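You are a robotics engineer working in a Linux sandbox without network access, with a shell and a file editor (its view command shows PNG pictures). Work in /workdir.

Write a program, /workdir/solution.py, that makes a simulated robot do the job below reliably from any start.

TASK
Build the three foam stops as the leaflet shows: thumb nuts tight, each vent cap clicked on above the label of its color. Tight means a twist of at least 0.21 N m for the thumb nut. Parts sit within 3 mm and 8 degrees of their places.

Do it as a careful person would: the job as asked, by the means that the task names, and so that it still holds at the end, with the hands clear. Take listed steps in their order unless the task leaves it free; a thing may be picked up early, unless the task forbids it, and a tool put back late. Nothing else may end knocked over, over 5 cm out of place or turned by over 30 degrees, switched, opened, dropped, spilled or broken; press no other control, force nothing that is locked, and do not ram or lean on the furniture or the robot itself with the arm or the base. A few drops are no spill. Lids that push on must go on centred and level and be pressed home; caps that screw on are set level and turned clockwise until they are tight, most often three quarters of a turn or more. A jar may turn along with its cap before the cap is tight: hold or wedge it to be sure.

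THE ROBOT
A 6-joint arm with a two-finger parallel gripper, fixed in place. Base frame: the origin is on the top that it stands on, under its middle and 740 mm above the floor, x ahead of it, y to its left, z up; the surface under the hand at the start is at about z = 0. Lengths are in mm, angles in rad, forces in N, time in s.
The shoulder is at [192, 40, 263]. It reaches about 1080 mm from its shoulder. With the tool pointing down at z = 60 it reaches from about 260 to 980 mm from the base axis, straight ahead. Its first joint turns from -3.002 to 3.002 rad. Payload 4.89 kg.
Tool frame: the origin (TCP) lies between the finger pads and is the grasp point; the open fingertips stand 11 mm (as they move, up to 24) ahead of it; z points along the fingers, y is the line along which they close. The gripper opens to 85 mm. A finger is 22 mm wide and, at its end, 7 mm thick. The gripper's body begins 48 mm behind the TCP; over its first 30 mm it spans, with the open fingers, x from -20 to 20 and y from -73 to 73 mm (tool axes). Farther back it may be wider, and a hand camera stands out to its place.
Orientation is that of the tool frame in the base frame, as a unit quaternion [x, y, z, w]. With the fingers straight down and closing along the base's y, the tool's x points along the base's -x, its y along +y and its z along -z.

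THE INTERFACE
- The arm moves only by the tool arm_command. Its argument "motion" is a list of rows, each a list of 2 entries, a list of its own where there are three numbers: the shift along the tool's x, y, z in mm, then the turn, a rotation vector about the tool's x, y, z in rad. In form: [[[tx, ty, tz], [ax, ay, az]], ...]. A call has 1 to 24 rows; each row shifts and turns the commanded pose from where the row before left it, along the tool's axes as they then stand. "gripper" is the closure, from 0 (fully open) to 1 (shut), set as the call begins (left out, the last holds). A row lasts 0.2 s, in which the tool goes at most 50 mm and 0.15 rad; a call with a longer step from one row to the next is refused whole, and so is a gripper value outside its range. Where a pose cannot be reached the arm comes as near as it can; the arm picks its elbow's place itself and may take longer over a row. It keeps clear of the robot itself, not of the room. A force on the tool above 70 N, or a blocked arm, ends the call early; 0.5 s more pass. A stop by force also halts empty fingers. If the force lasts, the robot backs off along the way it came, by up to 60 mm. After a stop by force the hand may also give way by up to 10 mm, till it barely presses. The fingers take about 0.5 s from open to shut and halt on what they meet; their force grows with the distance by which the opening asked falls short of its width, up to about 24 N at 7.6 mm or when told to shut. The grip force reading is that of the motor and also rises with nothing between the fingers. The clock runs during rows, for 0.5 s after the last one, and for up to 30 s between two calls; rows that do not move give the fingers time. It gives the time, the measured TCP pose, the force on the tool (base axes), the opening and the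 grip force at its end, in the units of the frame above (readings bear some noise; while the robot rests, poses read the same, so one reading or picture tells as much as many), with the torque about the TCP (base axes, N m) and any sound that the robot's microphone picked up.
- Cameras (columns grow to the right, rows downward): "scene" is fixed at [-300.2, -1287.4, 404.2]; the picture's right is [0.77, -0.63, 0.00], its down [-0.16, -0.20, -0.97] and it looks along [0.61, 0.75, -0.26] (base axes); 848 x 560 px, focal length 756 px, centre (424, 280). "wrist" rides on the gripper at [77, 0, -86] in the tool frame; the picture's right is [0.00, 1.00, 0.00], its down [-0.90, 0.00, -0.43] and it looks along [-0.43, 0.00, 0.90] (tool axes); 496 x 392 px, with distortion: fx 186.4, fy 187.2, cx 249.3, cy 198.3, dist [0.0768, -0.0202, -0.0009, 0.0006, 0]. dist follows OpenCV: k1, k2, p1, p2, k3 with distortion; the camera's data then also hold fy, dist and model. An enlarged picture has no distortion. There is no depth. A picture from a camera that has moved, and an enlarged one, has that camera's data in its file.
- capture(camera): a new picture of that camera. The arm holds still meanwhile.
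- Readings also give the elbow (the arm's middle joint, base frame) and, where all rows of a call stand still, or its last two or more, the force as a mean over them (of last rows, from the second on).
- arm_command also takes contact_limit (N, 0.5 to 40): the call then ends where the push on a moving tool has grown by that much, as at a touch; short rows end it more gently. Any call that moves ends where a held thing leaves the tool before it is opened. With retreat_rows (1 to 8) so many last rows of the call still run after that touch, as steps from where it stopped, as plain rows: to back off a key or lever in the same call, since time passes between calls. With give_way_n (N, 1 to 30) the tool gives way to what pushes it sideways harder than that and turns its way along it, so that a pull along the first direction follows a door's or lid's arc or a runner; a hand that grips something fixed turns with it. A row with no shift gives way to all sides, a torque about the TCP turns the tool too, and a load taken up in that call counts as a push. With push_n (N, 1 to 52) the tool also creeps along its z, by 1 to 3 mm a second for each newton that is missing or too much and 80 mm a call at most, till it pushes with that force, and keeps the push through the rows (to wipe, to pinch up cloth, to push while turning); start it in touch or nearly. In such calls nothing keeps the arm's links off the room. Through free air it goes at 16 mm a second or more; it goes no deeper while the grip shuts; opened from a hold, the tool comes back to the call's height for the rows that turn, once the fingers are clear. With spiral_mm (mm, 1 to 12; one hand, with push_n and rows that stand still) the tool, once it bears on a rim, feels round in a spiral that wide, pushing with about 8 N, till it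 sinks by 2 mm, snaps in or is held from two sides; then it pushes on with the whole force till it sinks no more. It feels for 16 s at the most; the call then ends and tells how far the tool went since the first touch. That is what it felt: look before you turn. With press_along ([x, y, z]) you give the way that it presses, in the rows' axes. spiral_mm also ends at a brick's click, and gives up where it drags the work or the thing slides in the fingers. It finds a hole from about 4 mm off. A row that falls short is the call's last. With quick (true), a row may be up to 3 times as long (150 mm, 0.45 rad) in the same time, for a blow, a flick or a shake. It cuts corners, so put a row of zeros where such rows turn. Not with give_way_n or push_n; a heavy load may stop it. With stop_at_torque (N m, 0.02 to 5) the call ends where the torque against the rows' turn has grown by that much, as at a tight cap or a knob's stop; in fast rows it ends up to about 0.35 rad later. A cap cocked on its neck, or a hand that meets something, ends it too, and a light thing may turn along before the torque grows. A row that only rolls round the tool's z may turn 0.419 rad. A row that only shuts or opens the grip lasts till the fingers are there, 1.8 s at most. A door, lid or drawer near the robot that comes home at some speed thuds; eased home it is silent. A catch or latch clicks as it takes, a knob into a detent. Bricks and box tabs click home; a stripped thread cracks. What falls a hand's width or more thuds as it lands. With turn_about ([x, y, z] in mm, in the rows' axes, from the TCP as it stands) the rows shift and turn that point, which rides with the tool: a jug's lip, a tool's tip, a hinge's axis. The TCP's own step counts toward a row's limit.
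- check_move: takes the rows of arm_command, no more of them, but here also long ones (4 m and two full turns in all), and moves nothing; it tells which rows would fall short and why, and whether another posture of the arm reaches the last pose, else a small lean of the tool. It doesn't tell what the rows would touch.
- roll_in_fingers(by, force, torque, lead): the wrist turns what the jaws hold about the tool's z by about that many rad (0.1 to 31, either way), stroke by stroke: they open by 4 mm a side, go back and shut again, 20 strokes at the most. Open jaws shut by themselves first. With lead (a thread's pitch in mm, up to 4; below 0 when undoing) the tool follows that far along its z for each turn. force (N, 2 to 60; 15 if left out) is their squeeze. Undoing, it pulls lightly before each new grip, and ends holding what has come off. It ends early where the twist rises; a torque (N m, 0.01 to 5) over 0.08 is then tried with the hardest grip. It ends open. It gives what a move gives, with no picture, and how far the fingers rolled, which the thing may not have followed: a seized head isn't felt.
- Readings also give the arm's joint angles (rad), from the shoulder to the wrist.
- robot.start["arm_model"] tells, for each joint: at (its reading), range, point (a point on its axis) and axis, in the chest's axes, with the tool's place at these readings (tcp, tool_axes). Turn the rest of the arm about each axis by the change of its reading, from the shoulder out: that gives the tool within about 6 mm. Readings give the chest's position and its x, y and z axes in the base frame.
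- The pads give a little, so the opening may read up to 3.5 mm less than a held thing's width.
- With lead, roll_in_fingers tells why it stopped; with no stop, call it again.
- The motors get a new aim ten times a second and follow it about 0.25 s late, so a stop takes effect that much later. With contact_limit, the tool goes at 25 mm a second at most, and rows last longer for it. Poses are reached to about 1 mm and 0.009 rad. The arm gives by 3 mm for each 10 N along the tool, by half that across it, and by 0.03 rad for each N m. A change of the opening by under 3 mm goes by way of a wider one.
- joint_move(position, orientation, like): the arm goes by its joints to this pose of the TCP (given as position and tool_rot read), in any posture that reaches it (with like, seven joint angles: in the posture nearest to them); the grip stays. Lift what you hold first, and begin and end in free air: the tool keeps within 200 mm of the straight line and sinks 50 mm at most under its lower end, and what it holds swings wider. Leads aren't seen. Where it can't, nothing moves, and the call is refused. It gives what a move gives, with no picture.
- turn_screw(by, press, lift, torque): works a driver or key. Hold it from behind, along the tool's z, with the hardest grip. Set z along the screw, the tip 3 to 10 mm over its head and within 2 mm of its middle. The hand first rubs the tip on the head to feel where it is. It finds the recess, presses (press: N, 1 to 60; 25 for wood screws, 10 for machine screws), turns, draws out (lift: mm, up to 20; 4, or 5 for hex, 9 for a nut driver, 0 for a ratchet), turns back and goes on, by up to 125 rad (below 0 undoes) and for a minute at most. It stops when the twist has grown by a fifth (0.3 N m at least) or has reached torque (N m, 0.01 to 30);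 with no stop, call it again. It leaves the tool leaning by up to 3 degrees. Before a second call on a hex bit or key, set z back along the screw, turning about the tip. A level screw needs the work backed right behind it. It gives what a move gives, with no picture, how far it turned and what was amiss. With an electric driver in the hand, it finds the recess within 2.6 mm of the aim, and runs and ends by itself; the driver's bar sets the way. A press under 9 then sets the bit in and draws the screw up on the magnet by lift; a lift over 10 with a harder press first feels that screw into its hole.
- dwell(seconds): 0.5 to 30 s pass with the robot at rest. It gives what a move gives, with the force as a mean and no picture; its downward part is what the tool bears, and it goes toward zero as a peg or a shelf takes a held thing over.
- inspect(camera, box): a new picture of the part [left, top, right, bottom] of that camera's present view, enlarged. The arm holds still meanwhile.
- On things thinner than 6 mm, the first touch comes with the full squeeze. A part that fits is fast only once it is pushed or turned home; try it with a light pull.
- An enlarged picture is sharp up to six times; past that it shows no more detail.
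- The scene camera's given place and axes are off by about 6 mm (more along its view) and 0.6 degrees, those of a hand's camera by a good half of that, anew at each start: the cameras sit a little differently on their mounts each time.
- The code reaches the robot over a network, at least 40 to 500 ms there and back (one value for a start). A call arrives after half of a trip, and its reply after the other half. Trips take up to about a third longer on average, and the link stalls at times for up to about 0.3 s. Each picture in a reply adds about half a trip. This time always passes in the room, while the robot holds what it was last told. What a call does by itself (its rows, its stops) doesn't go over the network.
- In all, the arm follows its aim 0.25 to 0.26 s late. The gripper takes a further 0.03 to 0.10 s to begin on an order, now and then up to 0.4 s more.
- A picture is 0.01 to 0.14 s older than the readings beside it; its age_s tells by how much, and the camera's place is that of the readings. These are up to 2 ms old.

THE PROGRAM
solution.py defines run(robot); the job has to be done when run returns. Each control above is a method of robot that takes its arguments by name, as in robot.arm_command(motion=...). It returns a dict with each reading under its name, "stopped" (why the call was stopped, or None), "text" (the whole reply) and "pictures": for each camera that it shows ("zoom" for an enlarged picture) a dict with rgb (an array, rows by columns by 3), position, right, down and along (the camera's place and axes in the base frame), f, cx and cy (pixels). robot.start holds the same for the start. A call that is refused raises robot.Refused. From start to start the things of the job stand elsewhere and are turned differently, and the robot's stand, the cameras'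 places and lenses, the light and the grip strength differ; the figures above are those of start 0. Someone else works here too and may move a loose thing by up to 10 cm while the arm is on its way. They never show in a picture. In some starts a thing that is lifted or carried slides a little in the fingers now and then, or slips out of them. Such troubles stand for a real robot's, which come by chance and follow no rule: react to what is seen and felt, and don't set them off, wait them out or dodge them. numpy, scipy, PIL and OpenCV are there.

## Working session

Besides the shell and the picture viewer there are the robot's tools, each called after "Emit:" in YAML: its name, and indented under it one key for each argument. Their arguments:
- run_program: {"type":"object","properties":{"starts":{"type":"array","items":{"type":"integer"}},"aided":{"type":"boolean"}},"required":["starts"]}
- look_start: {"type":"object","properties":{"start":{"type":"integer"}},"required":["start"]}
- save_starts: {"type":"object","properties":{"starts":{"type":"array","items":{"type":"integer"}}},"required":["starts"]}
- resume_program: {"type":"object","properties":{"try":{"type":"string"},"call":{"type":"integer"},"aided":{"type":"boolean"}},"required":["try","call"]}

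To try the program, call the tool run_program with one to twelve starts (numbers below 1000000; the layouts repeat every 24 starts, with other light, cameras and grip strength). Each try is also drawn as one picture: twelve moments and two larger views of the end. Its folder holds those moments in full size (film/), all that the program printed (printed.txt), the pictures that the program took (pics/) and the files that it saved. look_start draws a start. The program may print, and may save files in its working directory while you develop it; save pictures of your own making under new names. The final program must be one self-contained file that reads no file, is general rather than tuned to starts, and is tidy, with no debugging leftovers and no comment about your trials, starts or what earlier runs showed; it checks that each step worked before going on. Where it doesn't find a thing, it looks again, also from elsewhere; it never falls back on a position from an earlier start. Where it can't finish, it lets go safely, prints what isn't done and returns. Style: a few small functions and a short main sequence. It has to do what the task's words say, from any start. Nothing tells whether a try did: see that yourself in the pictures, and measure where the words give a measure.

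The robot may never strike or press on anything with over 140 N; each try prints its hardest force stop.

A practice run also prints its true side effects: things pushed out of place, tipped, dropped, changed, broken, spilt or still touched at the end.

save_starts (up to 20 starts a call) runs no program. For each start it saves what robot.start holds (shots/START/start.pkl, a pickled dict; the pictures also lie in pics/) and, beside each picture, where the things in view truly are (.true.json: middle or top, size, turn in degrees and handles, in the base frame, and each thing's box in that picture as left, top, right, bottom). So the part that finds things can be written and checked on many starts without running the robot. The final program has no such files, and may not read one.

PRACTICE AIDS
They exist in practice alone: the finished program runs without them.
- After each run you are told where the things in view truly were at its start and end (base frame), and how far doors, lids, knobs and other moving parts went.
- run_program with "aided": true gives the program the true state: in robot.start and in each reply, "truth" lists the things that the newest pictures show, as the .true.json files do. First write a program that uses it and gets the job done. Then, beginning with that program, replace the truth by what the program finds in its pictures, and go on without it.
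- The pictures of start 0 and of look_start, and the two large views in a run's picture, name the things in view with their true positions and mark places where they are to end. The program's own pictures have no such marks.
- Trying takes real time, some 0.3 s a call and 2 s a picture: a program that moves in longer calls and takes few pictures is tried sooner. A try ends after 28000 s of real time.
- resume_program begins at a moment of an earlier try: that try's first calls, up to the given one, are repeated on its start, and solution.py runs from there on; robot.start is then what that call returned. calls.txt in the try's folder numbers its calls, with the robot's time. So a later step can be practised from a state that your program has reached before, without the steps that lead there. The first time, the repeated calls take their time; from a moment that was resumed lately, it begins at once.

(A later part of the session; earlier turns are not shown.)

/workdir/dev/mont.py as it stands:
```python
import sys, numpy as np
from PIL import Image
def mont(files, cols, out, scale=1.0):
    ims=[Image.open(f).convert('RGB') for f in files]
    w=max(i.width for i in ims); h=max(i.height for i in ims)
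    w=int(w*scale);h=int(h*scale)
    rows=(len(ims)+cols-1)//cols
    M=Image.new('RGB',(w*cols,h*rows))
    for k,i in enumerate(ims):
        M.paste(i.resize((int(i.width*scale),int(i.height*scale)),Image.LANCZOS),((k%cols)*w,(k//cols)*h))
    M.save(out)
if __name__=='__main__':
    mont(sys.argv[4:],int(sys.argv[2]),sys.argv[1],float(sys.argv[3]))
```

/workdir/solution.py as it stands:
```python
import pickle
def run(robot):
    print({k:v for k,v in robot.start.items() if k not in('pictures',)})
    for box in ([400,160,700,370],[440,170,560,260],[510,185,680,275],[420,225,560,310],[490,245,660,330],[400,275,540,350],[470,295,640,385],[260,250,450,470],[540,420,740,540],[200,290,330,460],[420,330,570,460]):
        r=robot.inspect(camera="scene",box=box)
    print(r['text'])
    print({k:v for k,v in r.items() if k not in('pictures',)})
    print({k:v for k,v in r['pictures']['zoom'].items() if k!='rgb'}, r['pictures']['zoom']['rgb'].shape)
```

View /workdir/dev/m1.png

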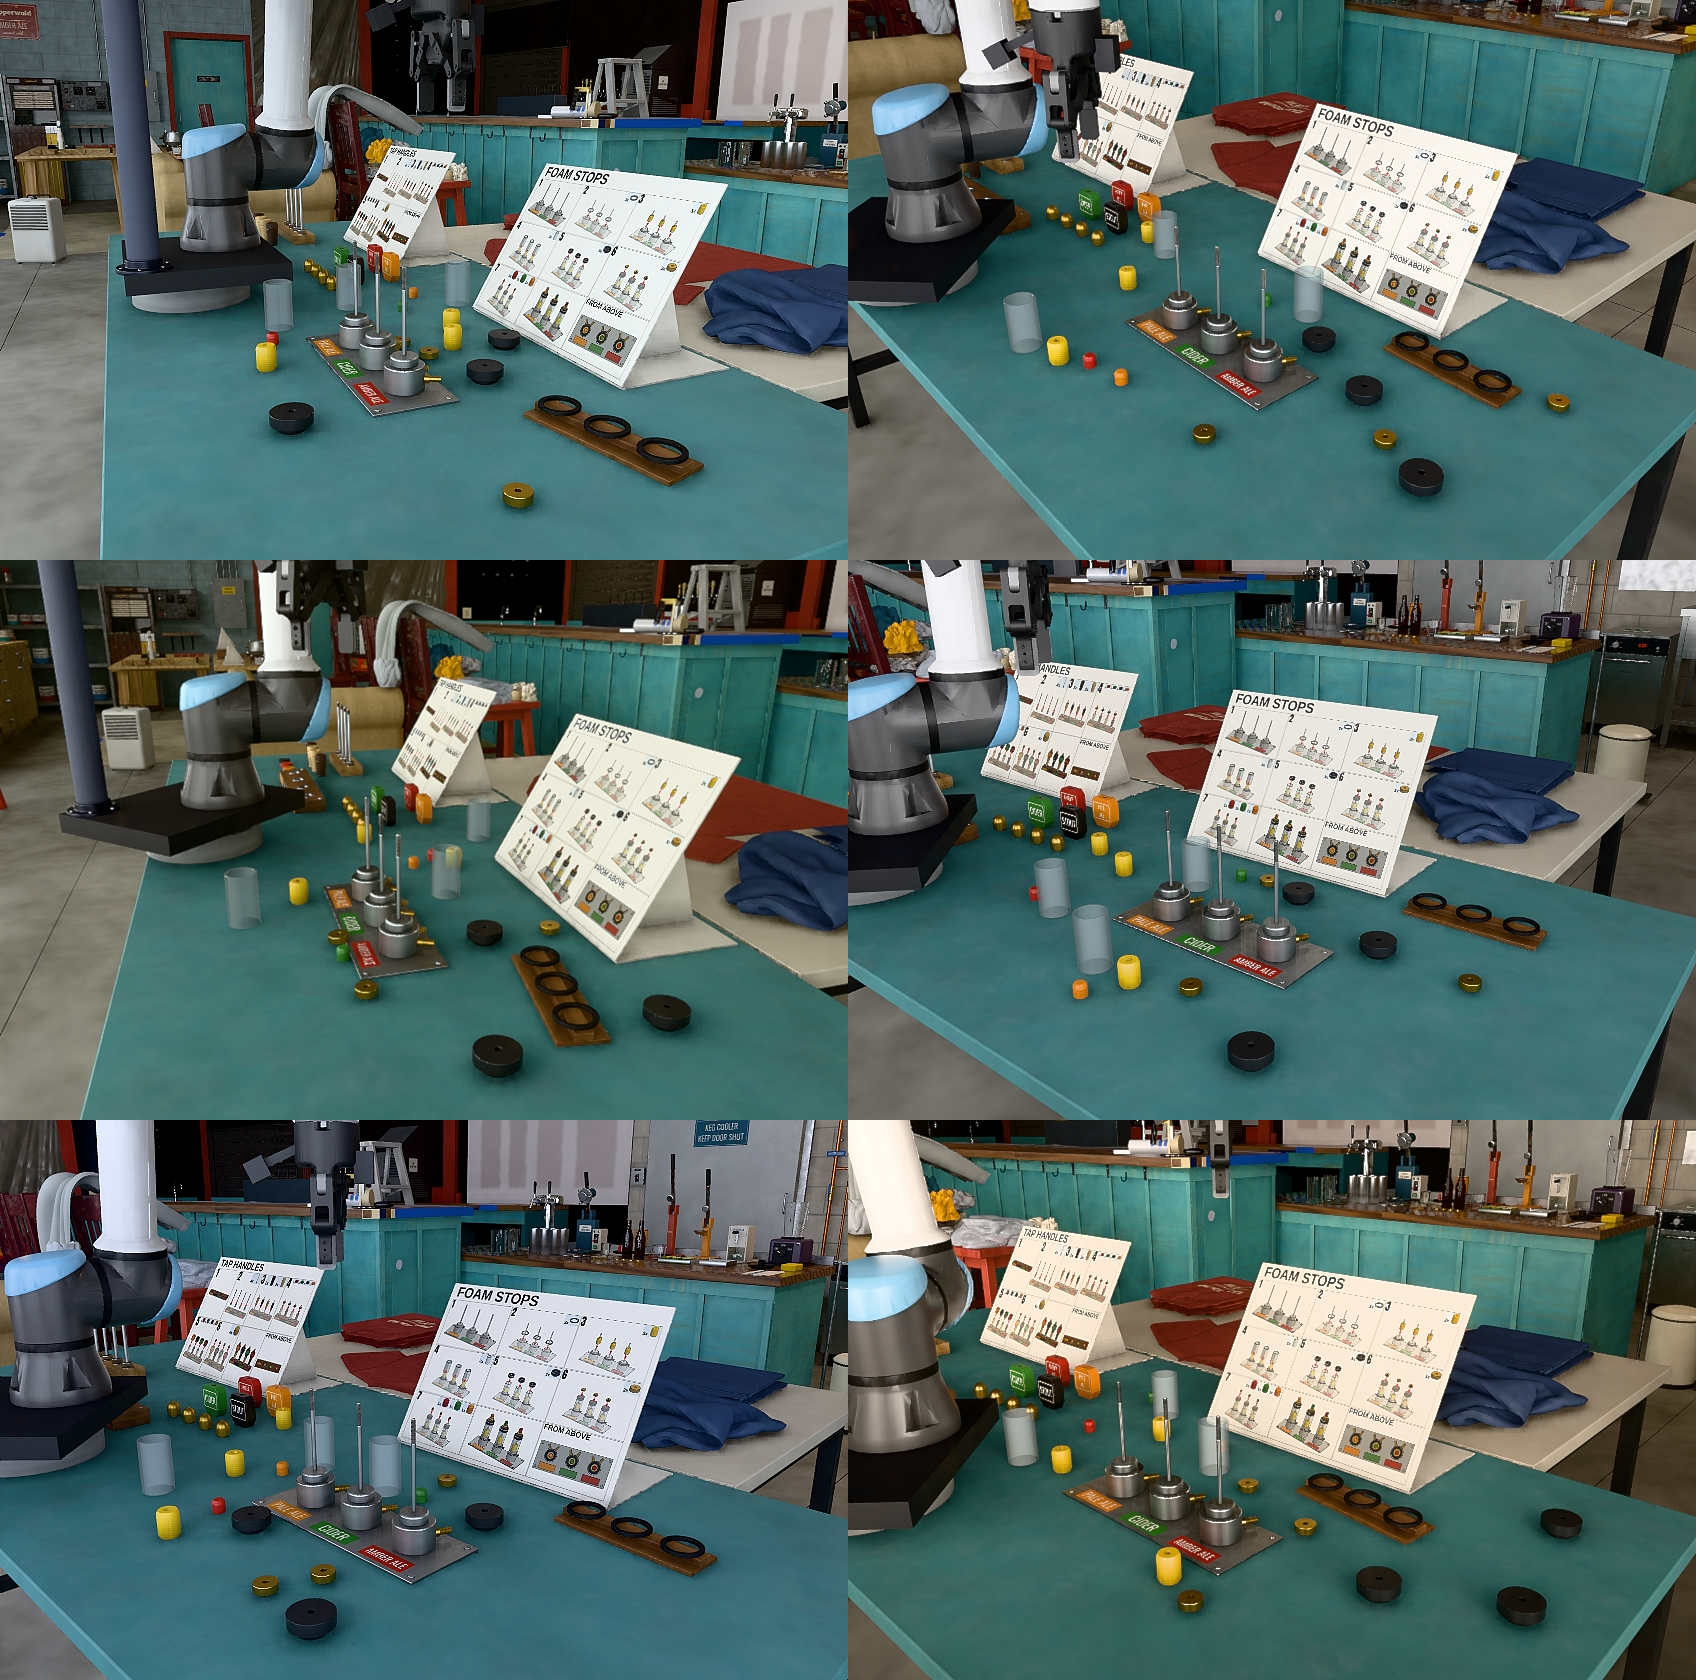

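View /workdir/dev/m2.png

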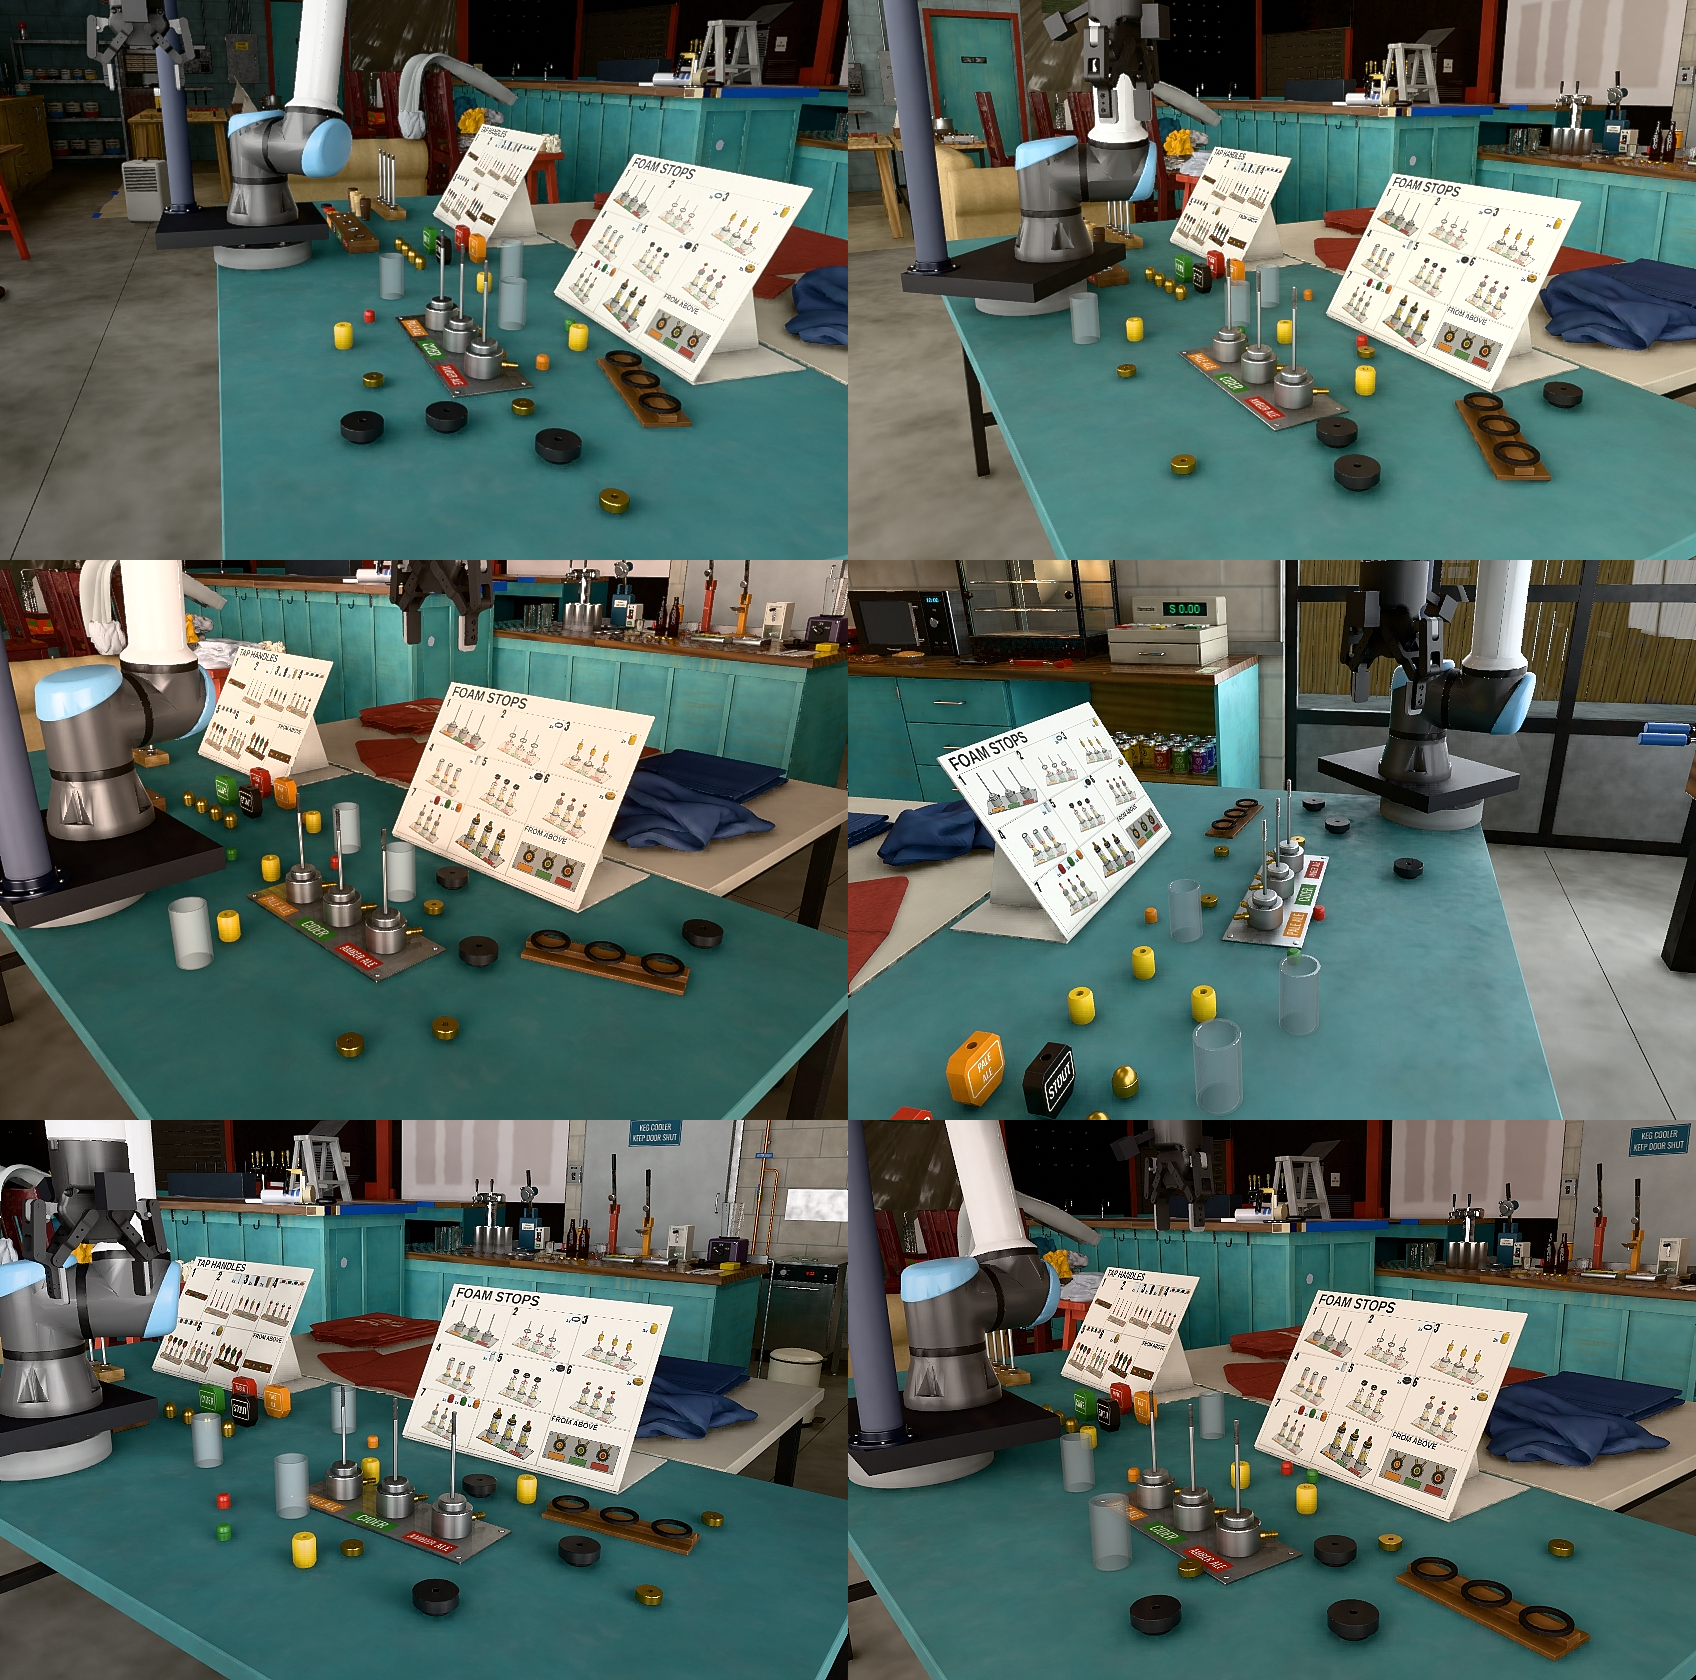

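View /workdir/dev/m3.png

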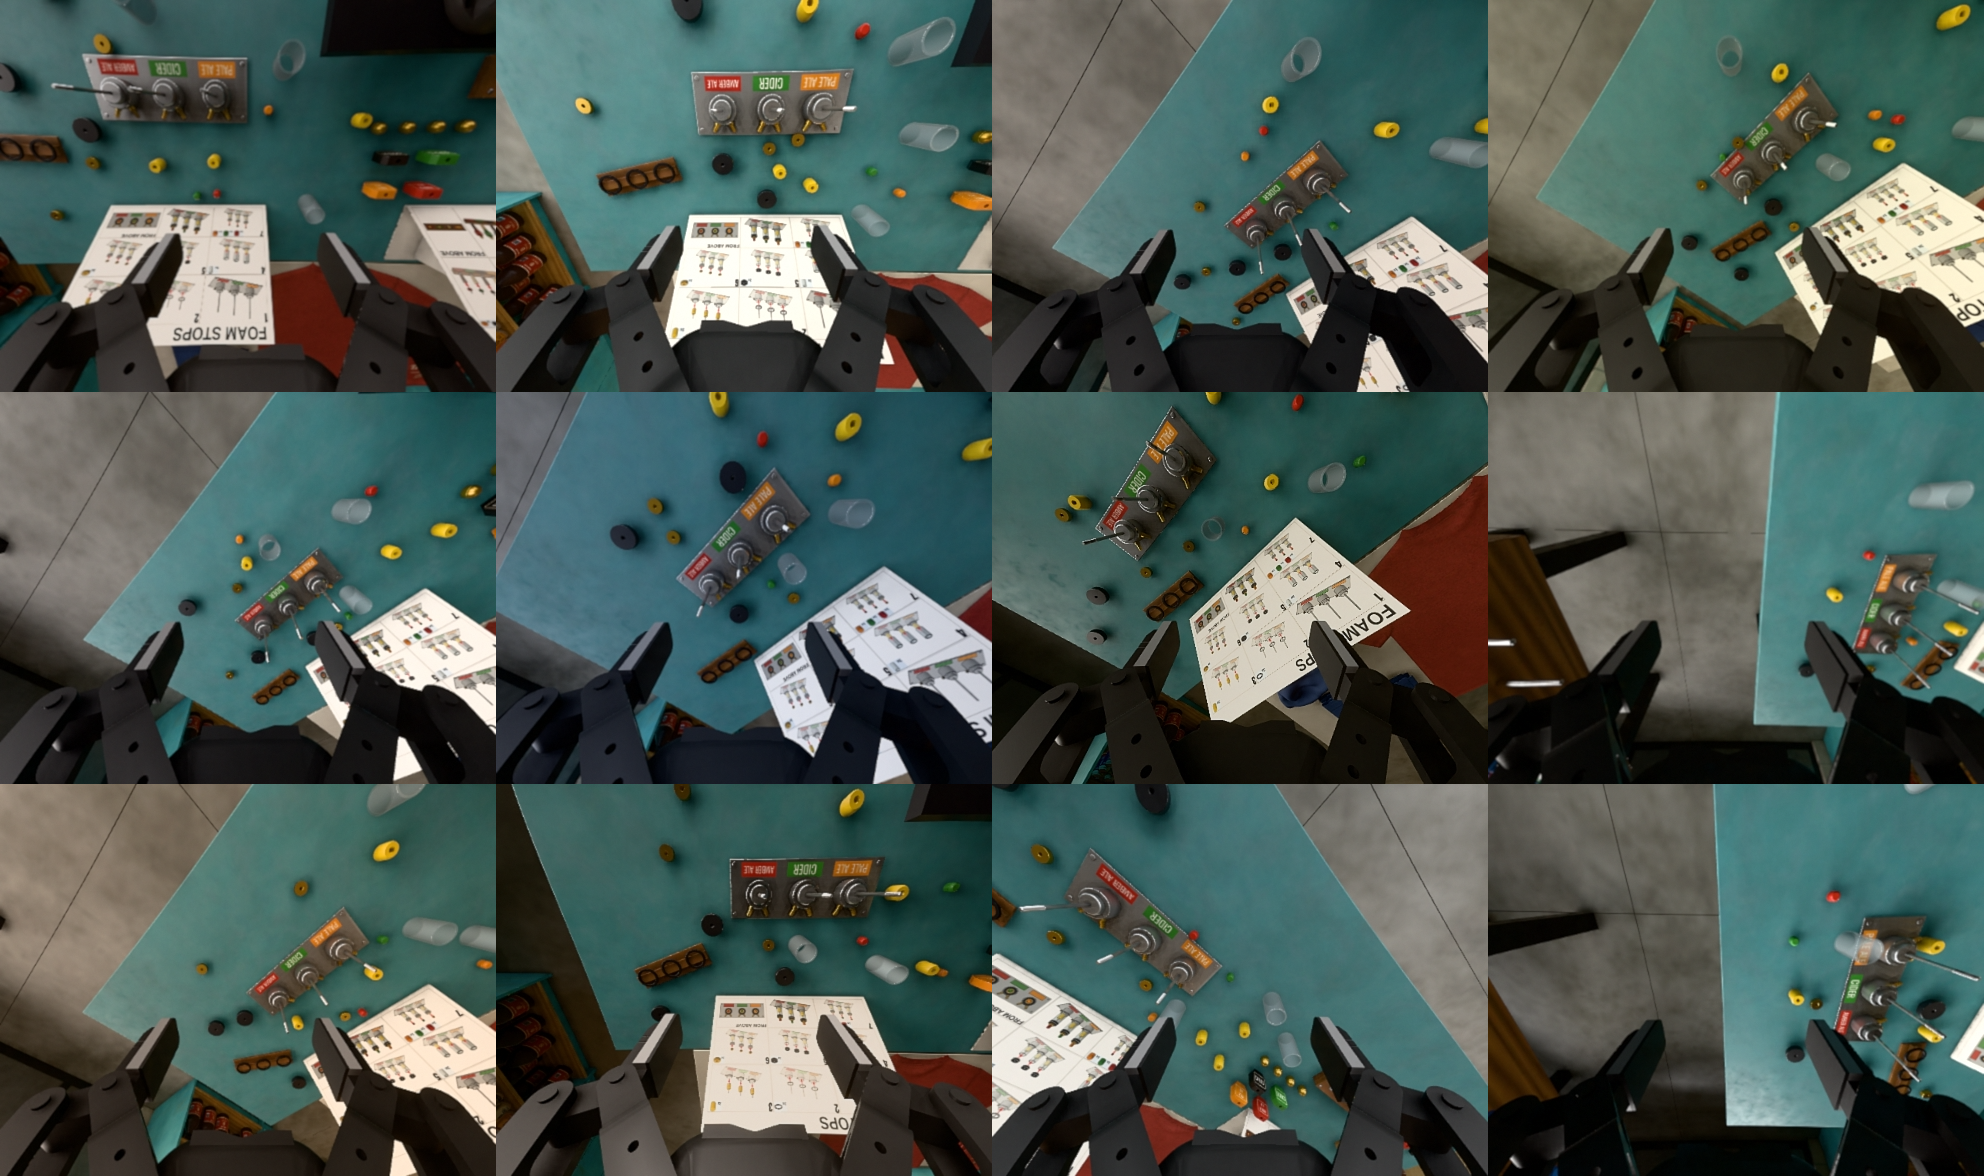

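```bash
cd /workdir; cat > dev/a.py <<'EOF'
import pickle, json, numpy as np
np.set_printoptions(precision=3,suppress=True,linewidth=200)
for s in range(12):
    d=pickle.load(open(f'shots/{s}/start.pkl','rb'))
    print('==',s,d['position'],d['tool_rot'],d['joint angles'],d['chest position'],d['chest axes'][0], d['arm_model']['point'][0],d['arm_model']['point'][1])
    sc=d['pictures']['scene']; w=d['pictures']['wrist']
    print('  scene',sc['position'],sc['along'],sc['f'],sc['rgb'].shape,' wrist',w['f'],w['fy'],w['cx'],w['cy'],w['dist'],w['rgb'].shape)
    T={}
    for c in('scene','wrist'):
        for t in json.load(open(f'shots/{s}/pics/000_{c}.true.json'))['things']:
            T[(t['name'],tuple(t['centre']))]=t
    by={}
    for (n,c),t in T.items(): by.setdefault(n,[]).append((int(c[0]),int(c[1]),int(c[2]))+((t['tilt'],) if t['tilt'] else ()))
    print('  ',{k.split()[0 if 'cap' in k else -1]:v for k,v in by.items()})
EOF
python3 dev/a.py
```

```text
== 0 [302.0, -335.8, 387.9] [0.0, 1.0, 0.0, 0.0] [-1.276, -0.232, 0.0, 1.922, 1.689, 1.571, -1.276] [0.1, -0.2, 263.0] [1.0, 0.0, 0.0] [60.0, 0.0, 0.0] [192.0, 40.2, 0.0]
  scene [ -300.2 -1287.4   404.2] [ 0.612  0.749 -0.255] 755.9 (560, 848, 3)  wrist 186.4 187.2 249.3 198.3 [ 0.077 -0.02  -0.001  0.001  0.   ] (392, 496, 3)
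   {'seal': [(321, -804, 18), (319, -874, 18), (317, -944, 18)], 'float': [(352, -558, 18), (340, -421, 18), (253, -91, 18)], 'tube': [(71, -526, 40), (152, -265, 40), (458, -177, 40)], 'head': [(37, -684, 11), (181, -818, 11), (276, -694, 11)], 'nut': [(351, -713, 7), (125, -611, 7, 3)], 'orange': [(230, -293, 10)], 'green': [(437, -476, 10)]}
== 1 [275.7, -549.9, 367.7] [0.0, 1.0, 0.0, 0.0] [-1.426, 0.211, 0.0, 1.536, 1.747, 1.571, -1.426] [0.0, -0.1, 263.0] [1.0, 0.0, 0.0] [60.0, 0.0, 0.0] [196.6, 19.9, 0.0]
  scene [ -110.7 -1377.5   358.9] [ 0.406  0.883 -0.235] 685.4 (560, 848, 3)  wrist 186.4 187.2 249.3 198.3 [ 0.077 -0.02  -0.001  0.001  0.   ] (392, 496, 3)
   {'seal': [(342, -750, 18), (358, -818, 18), (373, -886, 18)], 'float': [(375, -391, 18), (338, -470, 18), (56, -447, 18)], 'tube': [(114, -260, 40), (261, -186, 40), (460, -241, 40)], 'head': [(414, -498, 11), (320, -607, 11), (44, -649, 11)], 'nut': [(201, -887, 7), (267, -433, 7, 3)], 'orange': [(401, -166, 10)], 'green': [(345, -248, 10)]}
== 2 [423.5, -321.0, 350.3] [0.0, 1.0, 0.0, 0.0] [-1.004, -0.033, 0.0, 1.85, 1.817, 1.571, -1.004] [0.0, 0.0, 263.1] [1.0, 0.0, 0.0] [60.0, 0.0, 0.0] [176.4, 74.1, 0.0]
  scene [  688.2 -1193.5   614.7] [-0.03   0.894 -0.446] 769.3 (560, 848, 3)  wrist 186.4 187.2 249.3 198.3 [ 0.077 -0.02  -0.001  0.001  0.   ] (392, 496, 3)
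   {'seal': [(857, -205, 18), (906, -255, 18), (954, -306, 18)], 'float': [(389, 184, 18), (339, -259, 18), (390, -18, 18)], 'tube': [(702, -105, 40), (433, 123, 40), (277, -218, 40)], 'head': [(718, -200, 11), (831, -503, 11), (777, -332, 11)], 'nut': [(572, -428, 7), (1035, -339, 7)], 'orange': [(442, -309, 10)], 'green': [(633, -69, 10)]}
== 3 [478.8, -224.2, 400.0] [-0.001, 1.0, -0.001, 0.0] [-0.777, -0.08, 0.0, 1.765, 1.686, 1.573, -0.778] [0.1, -0.1, 263.0] [1.0, 0.0004, 0.0] [60.0, 0.0, 0.0] [156.8, 98.4, 0.0]
  scene [ 990.  -927.   433.9] [-0.463  0.83  -0.312] 686.9 (560, 848, 3)  wrist 186.4 187.2 249.3 198.3 [ 0.077 -0.02  -0.001  0.001  0.   ] (392, 496, 3)
   {'seal': [(749, -158, 18), (790, -215, 18), (830, -272, 18)], 'float': [(341, -136, 18), (265, 169, 18), (487, 123, 18)], 'tube': [(320, -238, 40), (456, 300, 40), (532, 4, 40)], 'head': [(781, -375, 11), (656, -122, 11), (916, -211, 11)], 'nut': [(590, -323, 7), (727, -52, 7)], 'orange': [(423, 89, 10)], 'green': [(514, -261, 10)]}
== 4 [371.2, -393.1, 406.9] [0.0, 1.0, 0.0, 0.0] [-1.171, -0.016, 0.0, 1.686, 1.67, 1.571, -1.171] [-0.1, 0.1, 262.9] [1.0, 0.0004, 0.0] [60.0, 0.0, 0.0] [187.1, 53.6, 0.0]
  scene [  522.1 -1252.3   517.1] [ 0.109  0.925 -0.365] 761.7 (560, 848, 3)  wrist 186.4 187.2 249.3 198.3 [ 0.077 -0.02  -0.001  0.001  0.   ] (392, 496, 3)
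   {'seal': [(886, -248, 18), (937, -296, 18), (988, -344, 18)], 'float': [(445, -398, 18), (420, -39, 18), (372, 62, 18)], 'tube': [(397, -345, 40), (323, -172, 40), (541, -108, 40)], 'head': [(696, -184, 11), (776, -363, 11), (581, -574, 11)], 'nut': [(521, -427, 7), (657, -118, 7)], 'orange': [(385, -416, 10)], 'green': [(615, -93, 10)]}
== 5 [539.8, -273.6, 349.1] [0.0, 1.0, 0.0, 0.0] [-0.763, 0.131, 0.0, 1.681, 1.812, 1.571, -0.763] [0.1, -0.0, 262.9] [1.0, 0.0, 0.0] [60.0, 0.0, 0.0] [155.4, 99.7, 0.0]
  scene [  643.1 -1180.6   426.5] [ 0.003  0.959 -0.284] 739.5 (560, 848, 3)  wrist 186.4 187.2 249.3 198.3 [ 0.077 -0.02  -0.001  0.001  0.   ] (392, 496, 3)
   {'seal': [(866, -275, 18), (912, -328, 18), (957, -381, 18)], 'float': [(326, -310, 18), (394, 138, 18), (359, -96, 18)], 'tube': [(261, -159, 40), (596, -168, 40), (488, -71, 40)], 'head': [(427, -292, 11), (537, -525, 11), (730, -286, 11)], 'nut': [(687, -145, 7), (536, -426, 7)], 'orange': [(433, -97, 10)], 'green': [(648, -204, 10)]}
== 6 [503.2, 135.3, 414.2] [0.0, 1.0, 0.0, 0.0] [0.002, -0.112, 0.0, 1.758, 1.646, 1.571, 0.002] [0.1, -0.0, 262.9] [1.0, 0.0004, 0.0] [60.0, 0.0, 0.0] [59.6, 138.0, 0.0]
  scene [  515.3 -1011.6   498.9] [ 0.047  0.939 -0.34 ] 769.3 (560, 848, 3)  wrist 186.4 187.2 249.3 198.3 [ 0.077 -0.02  -0.001  0.001  0.   ] (392, 496, 3)
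   {'seal': [(645, -16, 18), (689, -71, 18), (733, -125, 18)], 'float': [(438, -229, 18), (393, 200, 18), (252, 82, 18)], 'tube': [(484, 70, 40), (182, 123, 40), (391, 308, 40)], 'head': [(675, -272, 11), (819, -320, 11), (934, -145, 11)], 'nut': [(606, -127, 7), (534, -3, 7)], 'orange': [(493, 144, 10)], 'green': [(359, 386, 10)]}
== 7 [431.8, -179.3, 393.7] [0.0, 1.0, -0.001, 0.0] [-0.78, -0.237, 0.0, 1.911, 1.676, 1.571, -0.78] [-0.1, -0.2, 262.9] [1.0, 0.0, 0.0] [60.0, 0.0, 0.0] [157.0, 98.2, 0.0]
  scene [1597.2  -73.9  410.5] [-0.922  0.26  -0.286] 694.5 (560, 848, 3)  wrist 186.4 187.2 249.3 198.3 [ 0.077 -0.02  -0.001  0.001  0.   ] (392, 496, 3)
   {'seal': [(788, 454, 18), (856, 438, 18), (924, 422, 18)], 'float': [(592, 83, 18), (382, 396, 18), (696, 432, 18)], 'tube': [(364, 215, 40), (577, 371, 40), (320, 479, 40)], 'head': [(876, 55, 11), (879, 158, 11), (978, 256, 11)], 'nut': [(870, 262, 7), (1079, 266, 7)], 'orange': [(751, 345, 10)], 'green': [(620, 457, 10)]}
== 8 [449.6, -432.5, 393.5] [0.0, 1.0, 0.0, 0.0] [-1.07, 0.183, 0.0, 1.504, 1.688, 1.571, -1.072] [-0.0, -0.0, 263.0] [1.0, 0.0004, 0.0] [60.0, 0.0, 0.0] [181.1, 66.2, 0.0]
  scene [  846.1 -1223.8   415.7] [-0.263  0.93  -0.259] 707.6 (560, 848, 3)  wrist 186.4 187.2 249.3 198.3 [ 0.077 -0.02  -0.001  0.001  0.   ] (392, 496, 3)
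   {'seal': [(891, -313, 18), (908, -381, 18), (925, -449, 18)], 'float': [(567, -108, 18), (729, -284, 18), (311, -164, 18)], 'tube': [(478, 98, 40), (458, -40, 40), (230, -190, 40)], 'head': [(754, -532, 11), (997, -250, 11), (716, -443, 11)], 'nut': [(370, -317, 7), (560, -556, 7)], 'orange': [(549, 158, 10)], 'green': [(484, -106, 10)]}
== 9 [323.2, -474.1, 393.6] [0.0, 1.0, 0.0, 0.0] [-1.314, 0.087, 0.0, 1.614, 1.7, 1.571, -1.312] [0.0, -0.0, 262.9] [1.0, 0.0, 0.0] [60.0, 0.0, 0.0] [193.5, 35.1, 0.0]
  scene [ -271.2 -1106.6   482.1] [ 0.629  0.694 -0.35 ] 715.6 (560, 848, 3)  wrist 186.4 187.2 249.3 198.3 [ 0.077 -0.02  -0.001  0.001  0.   ] (392, 496, 3)
   {'seal': [(403, -603, 18), (429, -668, 18), (456, -733, 18)], 'float': [(112, -287, 18), (255, -155, 18), (426, -20, 18)], 'tube': [(51, -310, 40), (367, -343, 40), (419, -137, 40)], 'head': [(451, -370, 11), (319, -555, 11), (572, -722, 11)], 'nut': [(368, -417, 7), (91, -591, 7)], 'orange': [(442, 28, 10)], 'green': [(247, -38, 10)]}
== 10 [482.0, 345.8, 347.1] [0.0, 1.0, 0.0, 0.0] [0.438, 0.115, 0.0, 1.703, 1.817, 1.571, 0.438] [-0.1, -0.1, 263.0] [1.0, 0.0002, 0.0] [60.0, 0.0, 0.0] [1.5, 125.0, 0.0]
  scene [1008.   910.9  481. ] [-0.498 -0.776 -0.388] 623.6 (560, 848, 3)  wrist 186.4 187.2 249.3 198.3 [ 0.077 -0.02  -0.001  0.001  0.   ] (392, 496, 3)
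   {'seal': [(438, -152, 18), (383, -197, 18), (329, -241, 18)], 'float': [(771, 232, 18), (745, 352, 18), (866, 276, 18)], 'tube': [(791, 473, 40), (659, 423, 40), (680, 171, 40)], 'head': [(241, -27, 11), (268, 204, 11), (200, -163, 11)], 'nut': [(612, 109, 7), (351, -13, 7)], 'orange': [(707, 105, 10)], 'green': [(591, 316, 10)]}
== 11 [466.5, -118.6, 331.3] [0.0, 1.0, 0.0, 0.0] [-0.606, -0.178, 0.0, 2.028, 1.85, 1.571, -0.606] [0.1, 0.1, 263.0] [1.0, 0.0, 0.0] [60.0, 0.0, 0.0] [138.6, 113.5, 0.0]
  scene [1248.4 -544.   445.7] [-0.608  0.745 -0.276] 769.3 (560, 848, 3)  wrist 186.4 187.2 249.3 198.3 [ 0.077 -0.02  -0.001  0.001  0.   ] (392, 496, 3)
   {'seal': [(791, 356, 18), (861, 362, 18), (931, 368, 18)], 'float': [(613, 23, 18), (716, 363, 18), (494, 269, 18)], 'tube': [(489, 116, 40), (236, 160, 40), (280, 430, 40)], 'head': [(649, 340, 11), (797, 43, 11), (864, 242, 11)], 'nut': [(639, 78, 7), (954, 455, 7)], 'orange': [(384, 395, 10)], 'green': [(483, 3, 10)]}
```

```bash
cd /workdir; cat > dev/lib0.py <<'EOF'
import pickle, numpy as np, cv2
from scipy.spatial.transform import Rotation as Rot
np.set_printoptions(precision=2,suppress=True,linewidth=200)
def down(yaw, tilt=0.0):
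    """tool x points along heading yaw (camera side); tilt>0 raises the camera side"""
    x=np.array([np.cos(yaw),np.sin(yaw),0]); z=np.array([0,0,-1.]); y=np.cross(z,x)
    return np.column_stack([x,y,z])@Rot.from_rotvec([0,tilt,0]).as_matrix()
class Arm:
    def __init__(s,robot):
        s.r=robot; s.log=[]; s.take(robot.start)
    def take(s,r):
        if 'position' in r:
            s.p=np.array(r['position']); s.R=Rot.from_quat(r['tool_rot']).as_matrix(); s.last=r
        return r
    def rows(s,p,R,step=45,turn=0.14,p0=None,R0=None):
        p0=s.p if p0 is None else p0; R0=s.R if R0 is None else R0
        rv=Rot.from_matrix(R0.T@R).as_rotvec(); d=np.array(p)-p0
        n=max(1,int(np.ceil(max(np.linalg.norm(d)/step,np.linalg.norm(rv)/turn))))
        return [[((R0@Rot.from_rotvec(rv*i/n).as_matrix()).T@d/n).tolist(),(rv/n).tolist()] for i in range(n)]
    def go(s,p,R=None,step=45,**kw):
        R=s.R if R is None else R
        rows=s.rows(p,R,step)
        for i in range(0,len(rows),24):
            r=s.take(s.r.arm_command(motion=rows[i:i+24],**kw))
            if r['stopped']: break
        return r
    def err(s,p,R):
        return s.p-p, Rot.from_matrix(s.R@R.T).as_rotvec()*1000
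    def shot(s,cam,box=None,tag=''):
        r=s.r.capture(camera=cam) if box is None else s.r.inspect(camera=cam,box=[float(b) for b in box])
        pic=r['pictures'][cam if box is None else 'zoom']
        s.log.append(dict(tag=tag,pic=pic,p=s.p.copy(),R=s.R.copy(),truth=r.get('truth'),cam=cam,box=box,opening=s.last['opening']))
        return pic
    def save(s):
        pickle.dump(s.log,open('log.pkl','wb'))
def proj(pic,P):
    d=np.asarray(P,float)-pic['position']
    x=d@pic['right']/(d@pic['along']); y=d@pic['down']/(d@pic['along'])
    if 'dist' in pic:
        k1,k2,p1,p2,k3=pic['dist']; r2=x*x+y*y; g=1+k1*r2+k2*r2*r2+k3*r2**3
        x,y=x*g+2*p1*x*y+p2*(r2+2*x*x), y*g+p1*(r2+2*y*y)+2*p2*x*y
    return np.stack([pic['cx']+pic['f']*x, pic['cy']+pic.get('fy',pic['f'])*y],-1)
EOF
cat > dev/e1.py <<'EOF'
def run(robot):
    a=Arm(robot)
    sc=robot.start['pictures']['scene']
    P=np.array([100,-700,230.])
    v=P-sc['position']; yaw=np.arctan2(v[1],v[0])
    for dy,g in ((np.pi/2,0),(np.pi,0),(np.pi,0.4),(np.pi,1.0)):
        R=down(yaw+dy)
        r=a.go(P,R,gripper=g)
        print(a.err(P,R), r['text'], list(r['pictures']))
        r=a.go(P,R)
        print(a.err(P,R))
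        u=proj(sc,P+[0,0,75])
        a.shot('scene',[u[0]-200,max(0,u[1]-130),u[0]+200,u[1]+130])
        a.shot('wrist')
    R=down(np.pi)
    for P in ([200,-480,300],[120,-480,250]):
        a.go(np.array(P),R,gripper=0)
        w=a.shot('wrist')
        a.shot('wrist',[124,100,372,296])
    a.save()
EOF
cat dev/lib0.py dev/e1.py > solution.py
```

```text
(no output)
```

Emit:
run_program:
  starts: [0]

```text
start 0: the program ran to its end; ended at 17 s after 22 calls; force stops 0; side effects: none; picture: runs/003_start0/film.png
truly, at the start (base frame, mm): chamber seal middle [321.0, -804.0, 18.0], turned -92.0 degrees; float middle [352.0, -558.0, 18.0], turned -156.0 degrees; sight tube middle [71.0, -526.0, 40.0], turned 137.0 degrees; chamber head middle [37.0, -684.0, 11.0], turned -155.0 degrees; chamber seal middle [319.0, -874.0, 18.0], turned -92.0 degrees; float middle [340.0, -421.0, 18.0], turned -112.0 degrees; sight tube middle [152.0, -265.0, 40.0], turned -145.0 degrees; chamber head middle [181.0, -818.0, 11.0], turned 111.0 degrees; chamber seal middle [317.0, -944.0, 18.0], turned -92.0 degrees; float middle [253.0, -91.0, 18.0], turned 5.0 degrees; sight tube middle [458.0, -177.0, 40.0], turned -85.0 degrees; chamber head middle [276.0, -694.0, 11.0], turned -177.0 degrees; thumb nut middle [351.0, -713.0, 7.0], turned -94.0 degrees; orange vent cap middle [230.0, -293.0, 10.0], turned 151.0 degrees; thumb nut middle [125.0, -611.0, 7.0], turned -95.0 degrees; green vent cap middle [437.0, -476.0, 10.0], turned 66.0 degrees
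truly, at the end (base frame, mm): chamber seal middle [321.0, -804.0, 18.0], turned -92.0 degrees; float middle [352.0, -558.0, 18.0], turned -156.0 degrees; sight tube middle [71.0, -526.0, 40.0], turned 137.0 degrees; chamber head middle [37.0, -684.0, 11.0], turned -155.0 degrees; chamber seal middle [319.0, -874.0, 18.0], turned -92.0 degrees; float middle [340.0, -421.0, 18.0], turned -112.0 degrees; sight tube middle [152.0, -265.0, 40.0], turned -145.0 degrees; chamber head middle [181.0, -818.0, 11.0], turned 111.0 degrees; chamber seal middle [317.0, -944.0, 18.0], turned -92.0 degrees; float middle [253.0, -91.0, 18.0], turned 5.0 degrees; sight tube middle [458.0, -177.0, 40.0], turned -85.0 degrees; chamber head middle [276.0, -694.0, 11.0], turned -177.0 degrees; thumb nut middle [351.0, -713.0, 7.0], turned -94.0 degrees; orange vent cap middle [230.0, -293.0, 10.0], turned 151.0 degrees; thumb nut middle [125.0, -611.0, 7.0], turned -95.0 degrees; green vent cap middle [437.0, -476.0, 10.0], turned 66.0 degrees
(array([ 2.6, -1.5,  0.6]), array([0.59, 1.91, 1.37])) clock: 3.4
position: [102.6, -701.5, 230.6]
tool_rot: [0.294, 0.956, 0.0, -0.001]
ft_force: [-0.4, 0.1, -0.5]
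wrist_torque: [0.0, -0.01, -0.01]
opening: 85.2
grasp_force: 0.1
joint angles: [-1.702, 0.565, 0.0, 1.395, 1.96, 1.573, -1.105]
elbow: [36.8, -227.0, 622.7]
joints allow a turn about the tool's z of: [4.014, -1.92]
chest position: [0.1, -0.2, 263.0]
chest axes: [[1.0, 0.0, 0.0], [0.0, 1.0, 0.0], [0.0, 0.0, 1.0]] []
(array([0.4, 0.3, 0.4]), array([0.59, 1.91, 1.37]))
(array([-1.9,  1.5, -0.2]), array([ 2.7 , -0.83, -3.4 ])) clock: 8.1
position: [98.1, -698.5, 229.8]
tool_rot: [-0.466, 0.885, 0.001, 0.001]
ft_force: [0.1, -0.2, 0.3]
wrist_torque: [-0.01, 0.01, 0.01]
opening: 85.2
grasp_force: 0.0
joint angles: [-1.709, 0.56, 0.0, 1.407, 1.963, 1.569, -2.677]
elbow: [34.9, -224.2, 624.3]
joints allow a turn about the tool's z of: [5.585, -0.349]
chest position: [0.1, -0.2, 263.0]
chest axes: [[1.0, 0.0, 0.0], [0.0, 1.0, 0.0], [0.0, 0.0, 1.0]] []
(array([-1.9, -0.1, -0.4]), array([-2.5 , -8.11,  3.78]))
(array([0.6, 1.1, 0.5]), array([-2.8 ,  5.3 , -7.87])) clock: 9.9
position: [100.6, -698.9, 230.5]
tool_rot: [-0.464, 0.886, 0.0, -0.003]
ft_force: [-0.1, 0.2, -0.7]
wrist_torque: [0.02, 0.03, -0.02]
opening: 51.2
grasp_force: 0.1
joint angles: [-1.703, 0.557, 0.0, 1.41, 1.972, 1.574, -2.67]
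elbow: [36.3, -222.4, 625.6]
joints allow a turn about the tool's z of: [5.585, -0.349]
chest position: [0.1, -0.2, 263.0]
chest axes: [[1.0, 0.0, 0.0], [0.0, 1.0, 0.0], [0.0, 0.0, 1.0]] []
(array([ 0.1, -0.2, -0.8]), array([ 3.64, -2.6 ,  1.07]))
(array([ 0.3, -0.4,  1.4]), array([-3.64,  2.6 ,  1.07])) clock: 12.1
position: [100.3, -700.4, 231.4]
tool_rot: [-0.468, 0.884, -0.001, -0.002]
ft_force: [0.6, -0.8, -0.5]
wrist_torque: [-0.01, 0.02, -0.02]
opening: 0.0
grasp_force: 19.2
joint angles: [-1.705, 0.559, 0.0, 1.405, 1.969, 1.574, -2.679]
elbow: [37.1, -224.6, 621.3]
joints allow a turn about the tool's z of: [5.585, -0.349]
chest position: [0.1, -0.2, 263.0]
chest axes: [[1.0, 0.0, 0.0], [0.0, 1.0, 0.0], [0.0, 0.0, 1.0]] []
(array([ 0.2, -0.4, -0.1]), array([ 3.64, -2.6 ,  1.07]))
```

```bash
cd /workdir; ls runs/003_start0 runs/003_start0/pics | tr '\n' ' '; cd runs/003_start0/pics; python3 ../../../dev/mont.py ../../../dev/m1.png 2 1 $(ls *zoom.png | head -4)
```

```text
runs/003_start0: calls.txt film film.png log.pkl pics printed.txt solution.py  runs/003_start0/pics: 000_scene.json 000_scene.png 000_wrist.json 000_wrist.png 003_zoom.json 003_zoom.png 004_wrist.json 004_wrist.png 008_zoom.json 008_zoom.png 009_wrist.json 009_wrist.png 013_zoom.json 013_zoom.png 014_wrist.json 014_wrist.png 017_zoom.json 017_zoom.png 018_wrist.json 018_wrist.png 020_wrist.json 020_wrist.png 021_zoom.json 021_zoom.png 024_wrist.json 024_wrist.png 025_zoom.json 025_zoom.png 
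```

View /workdir/dev/m1.png

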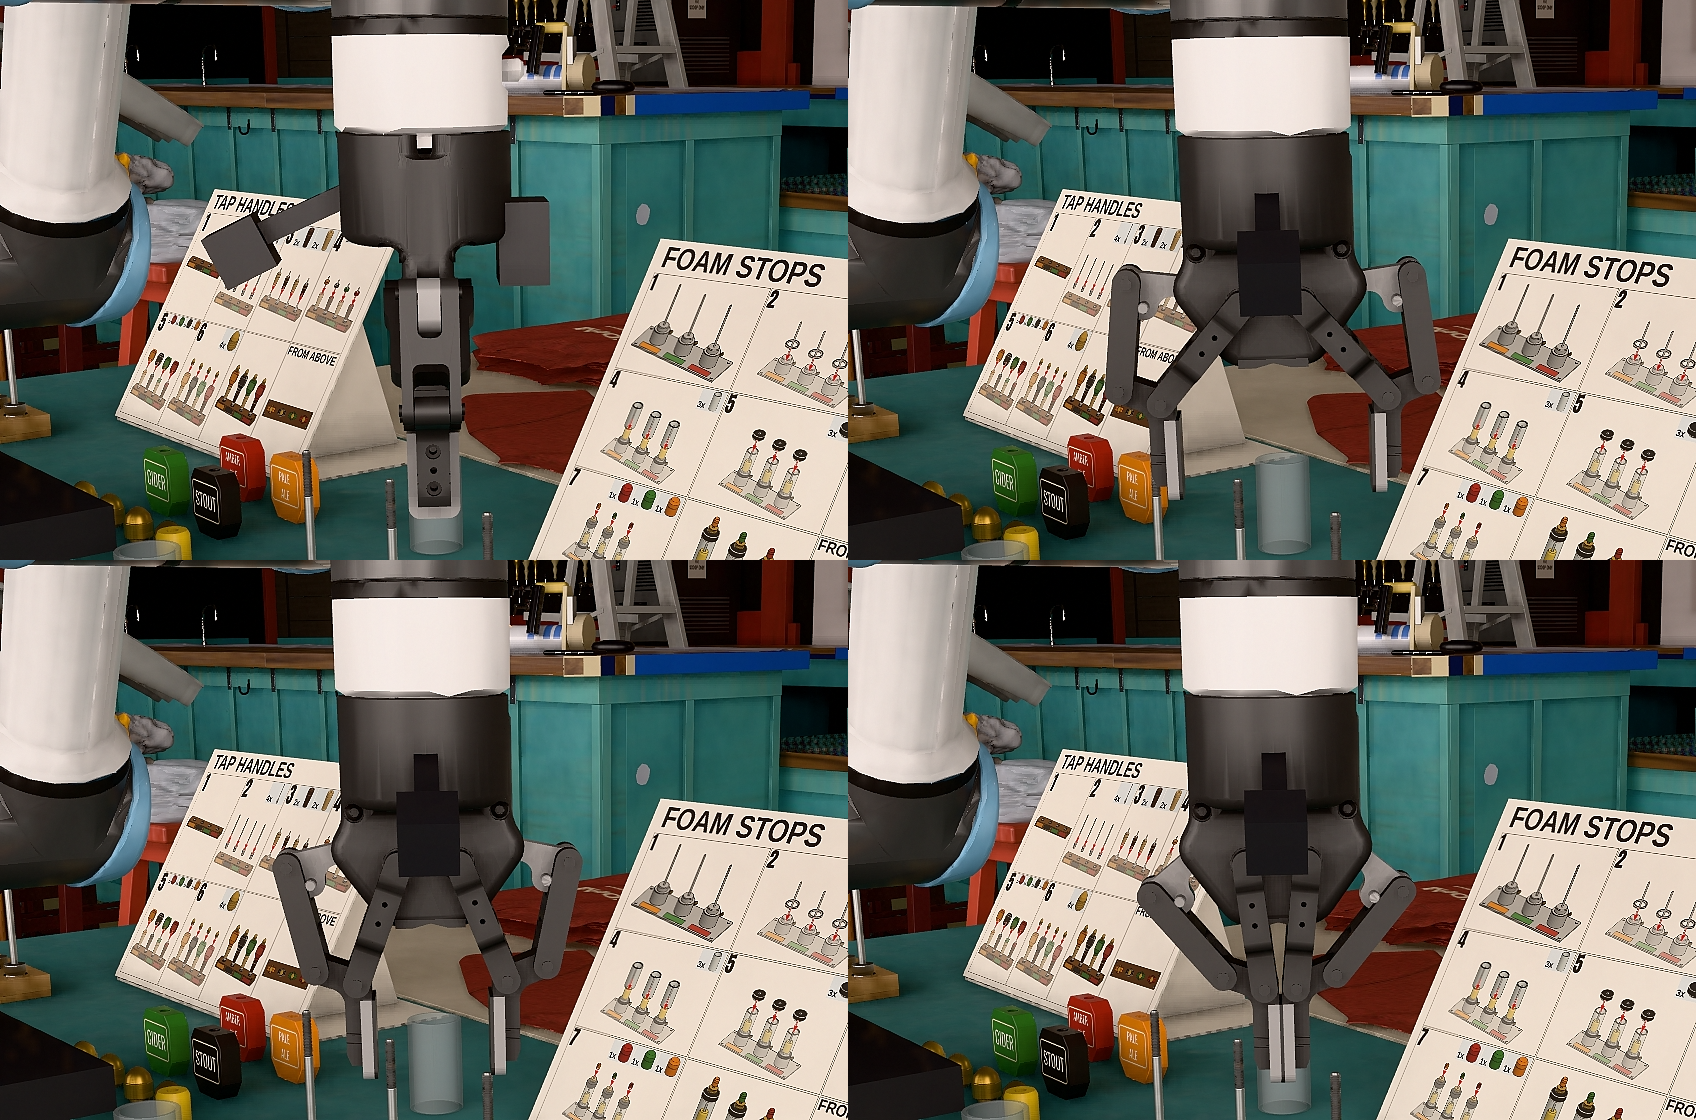

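```bash
cd /workdir; cd runs/003_start0/pics; python3 ../../../dev/mont.py ../../../dev/m1.png 2 1 020_wrist.png 021_zoom.png 024_wrist.png 025_zoom.png; cat 021_zoom.json
```

```text
{"position": [124.8, -480.6, 383.3], "right": [-0.0013, 1.0, -0.0012], "down": [0.9021, 0.0017, 0.4314], "along": [0.4314, -0.0006, -0.9021], "f": 377.4, "cx": 250.6, "cy": 194.2, "age_s": 0.03}
```

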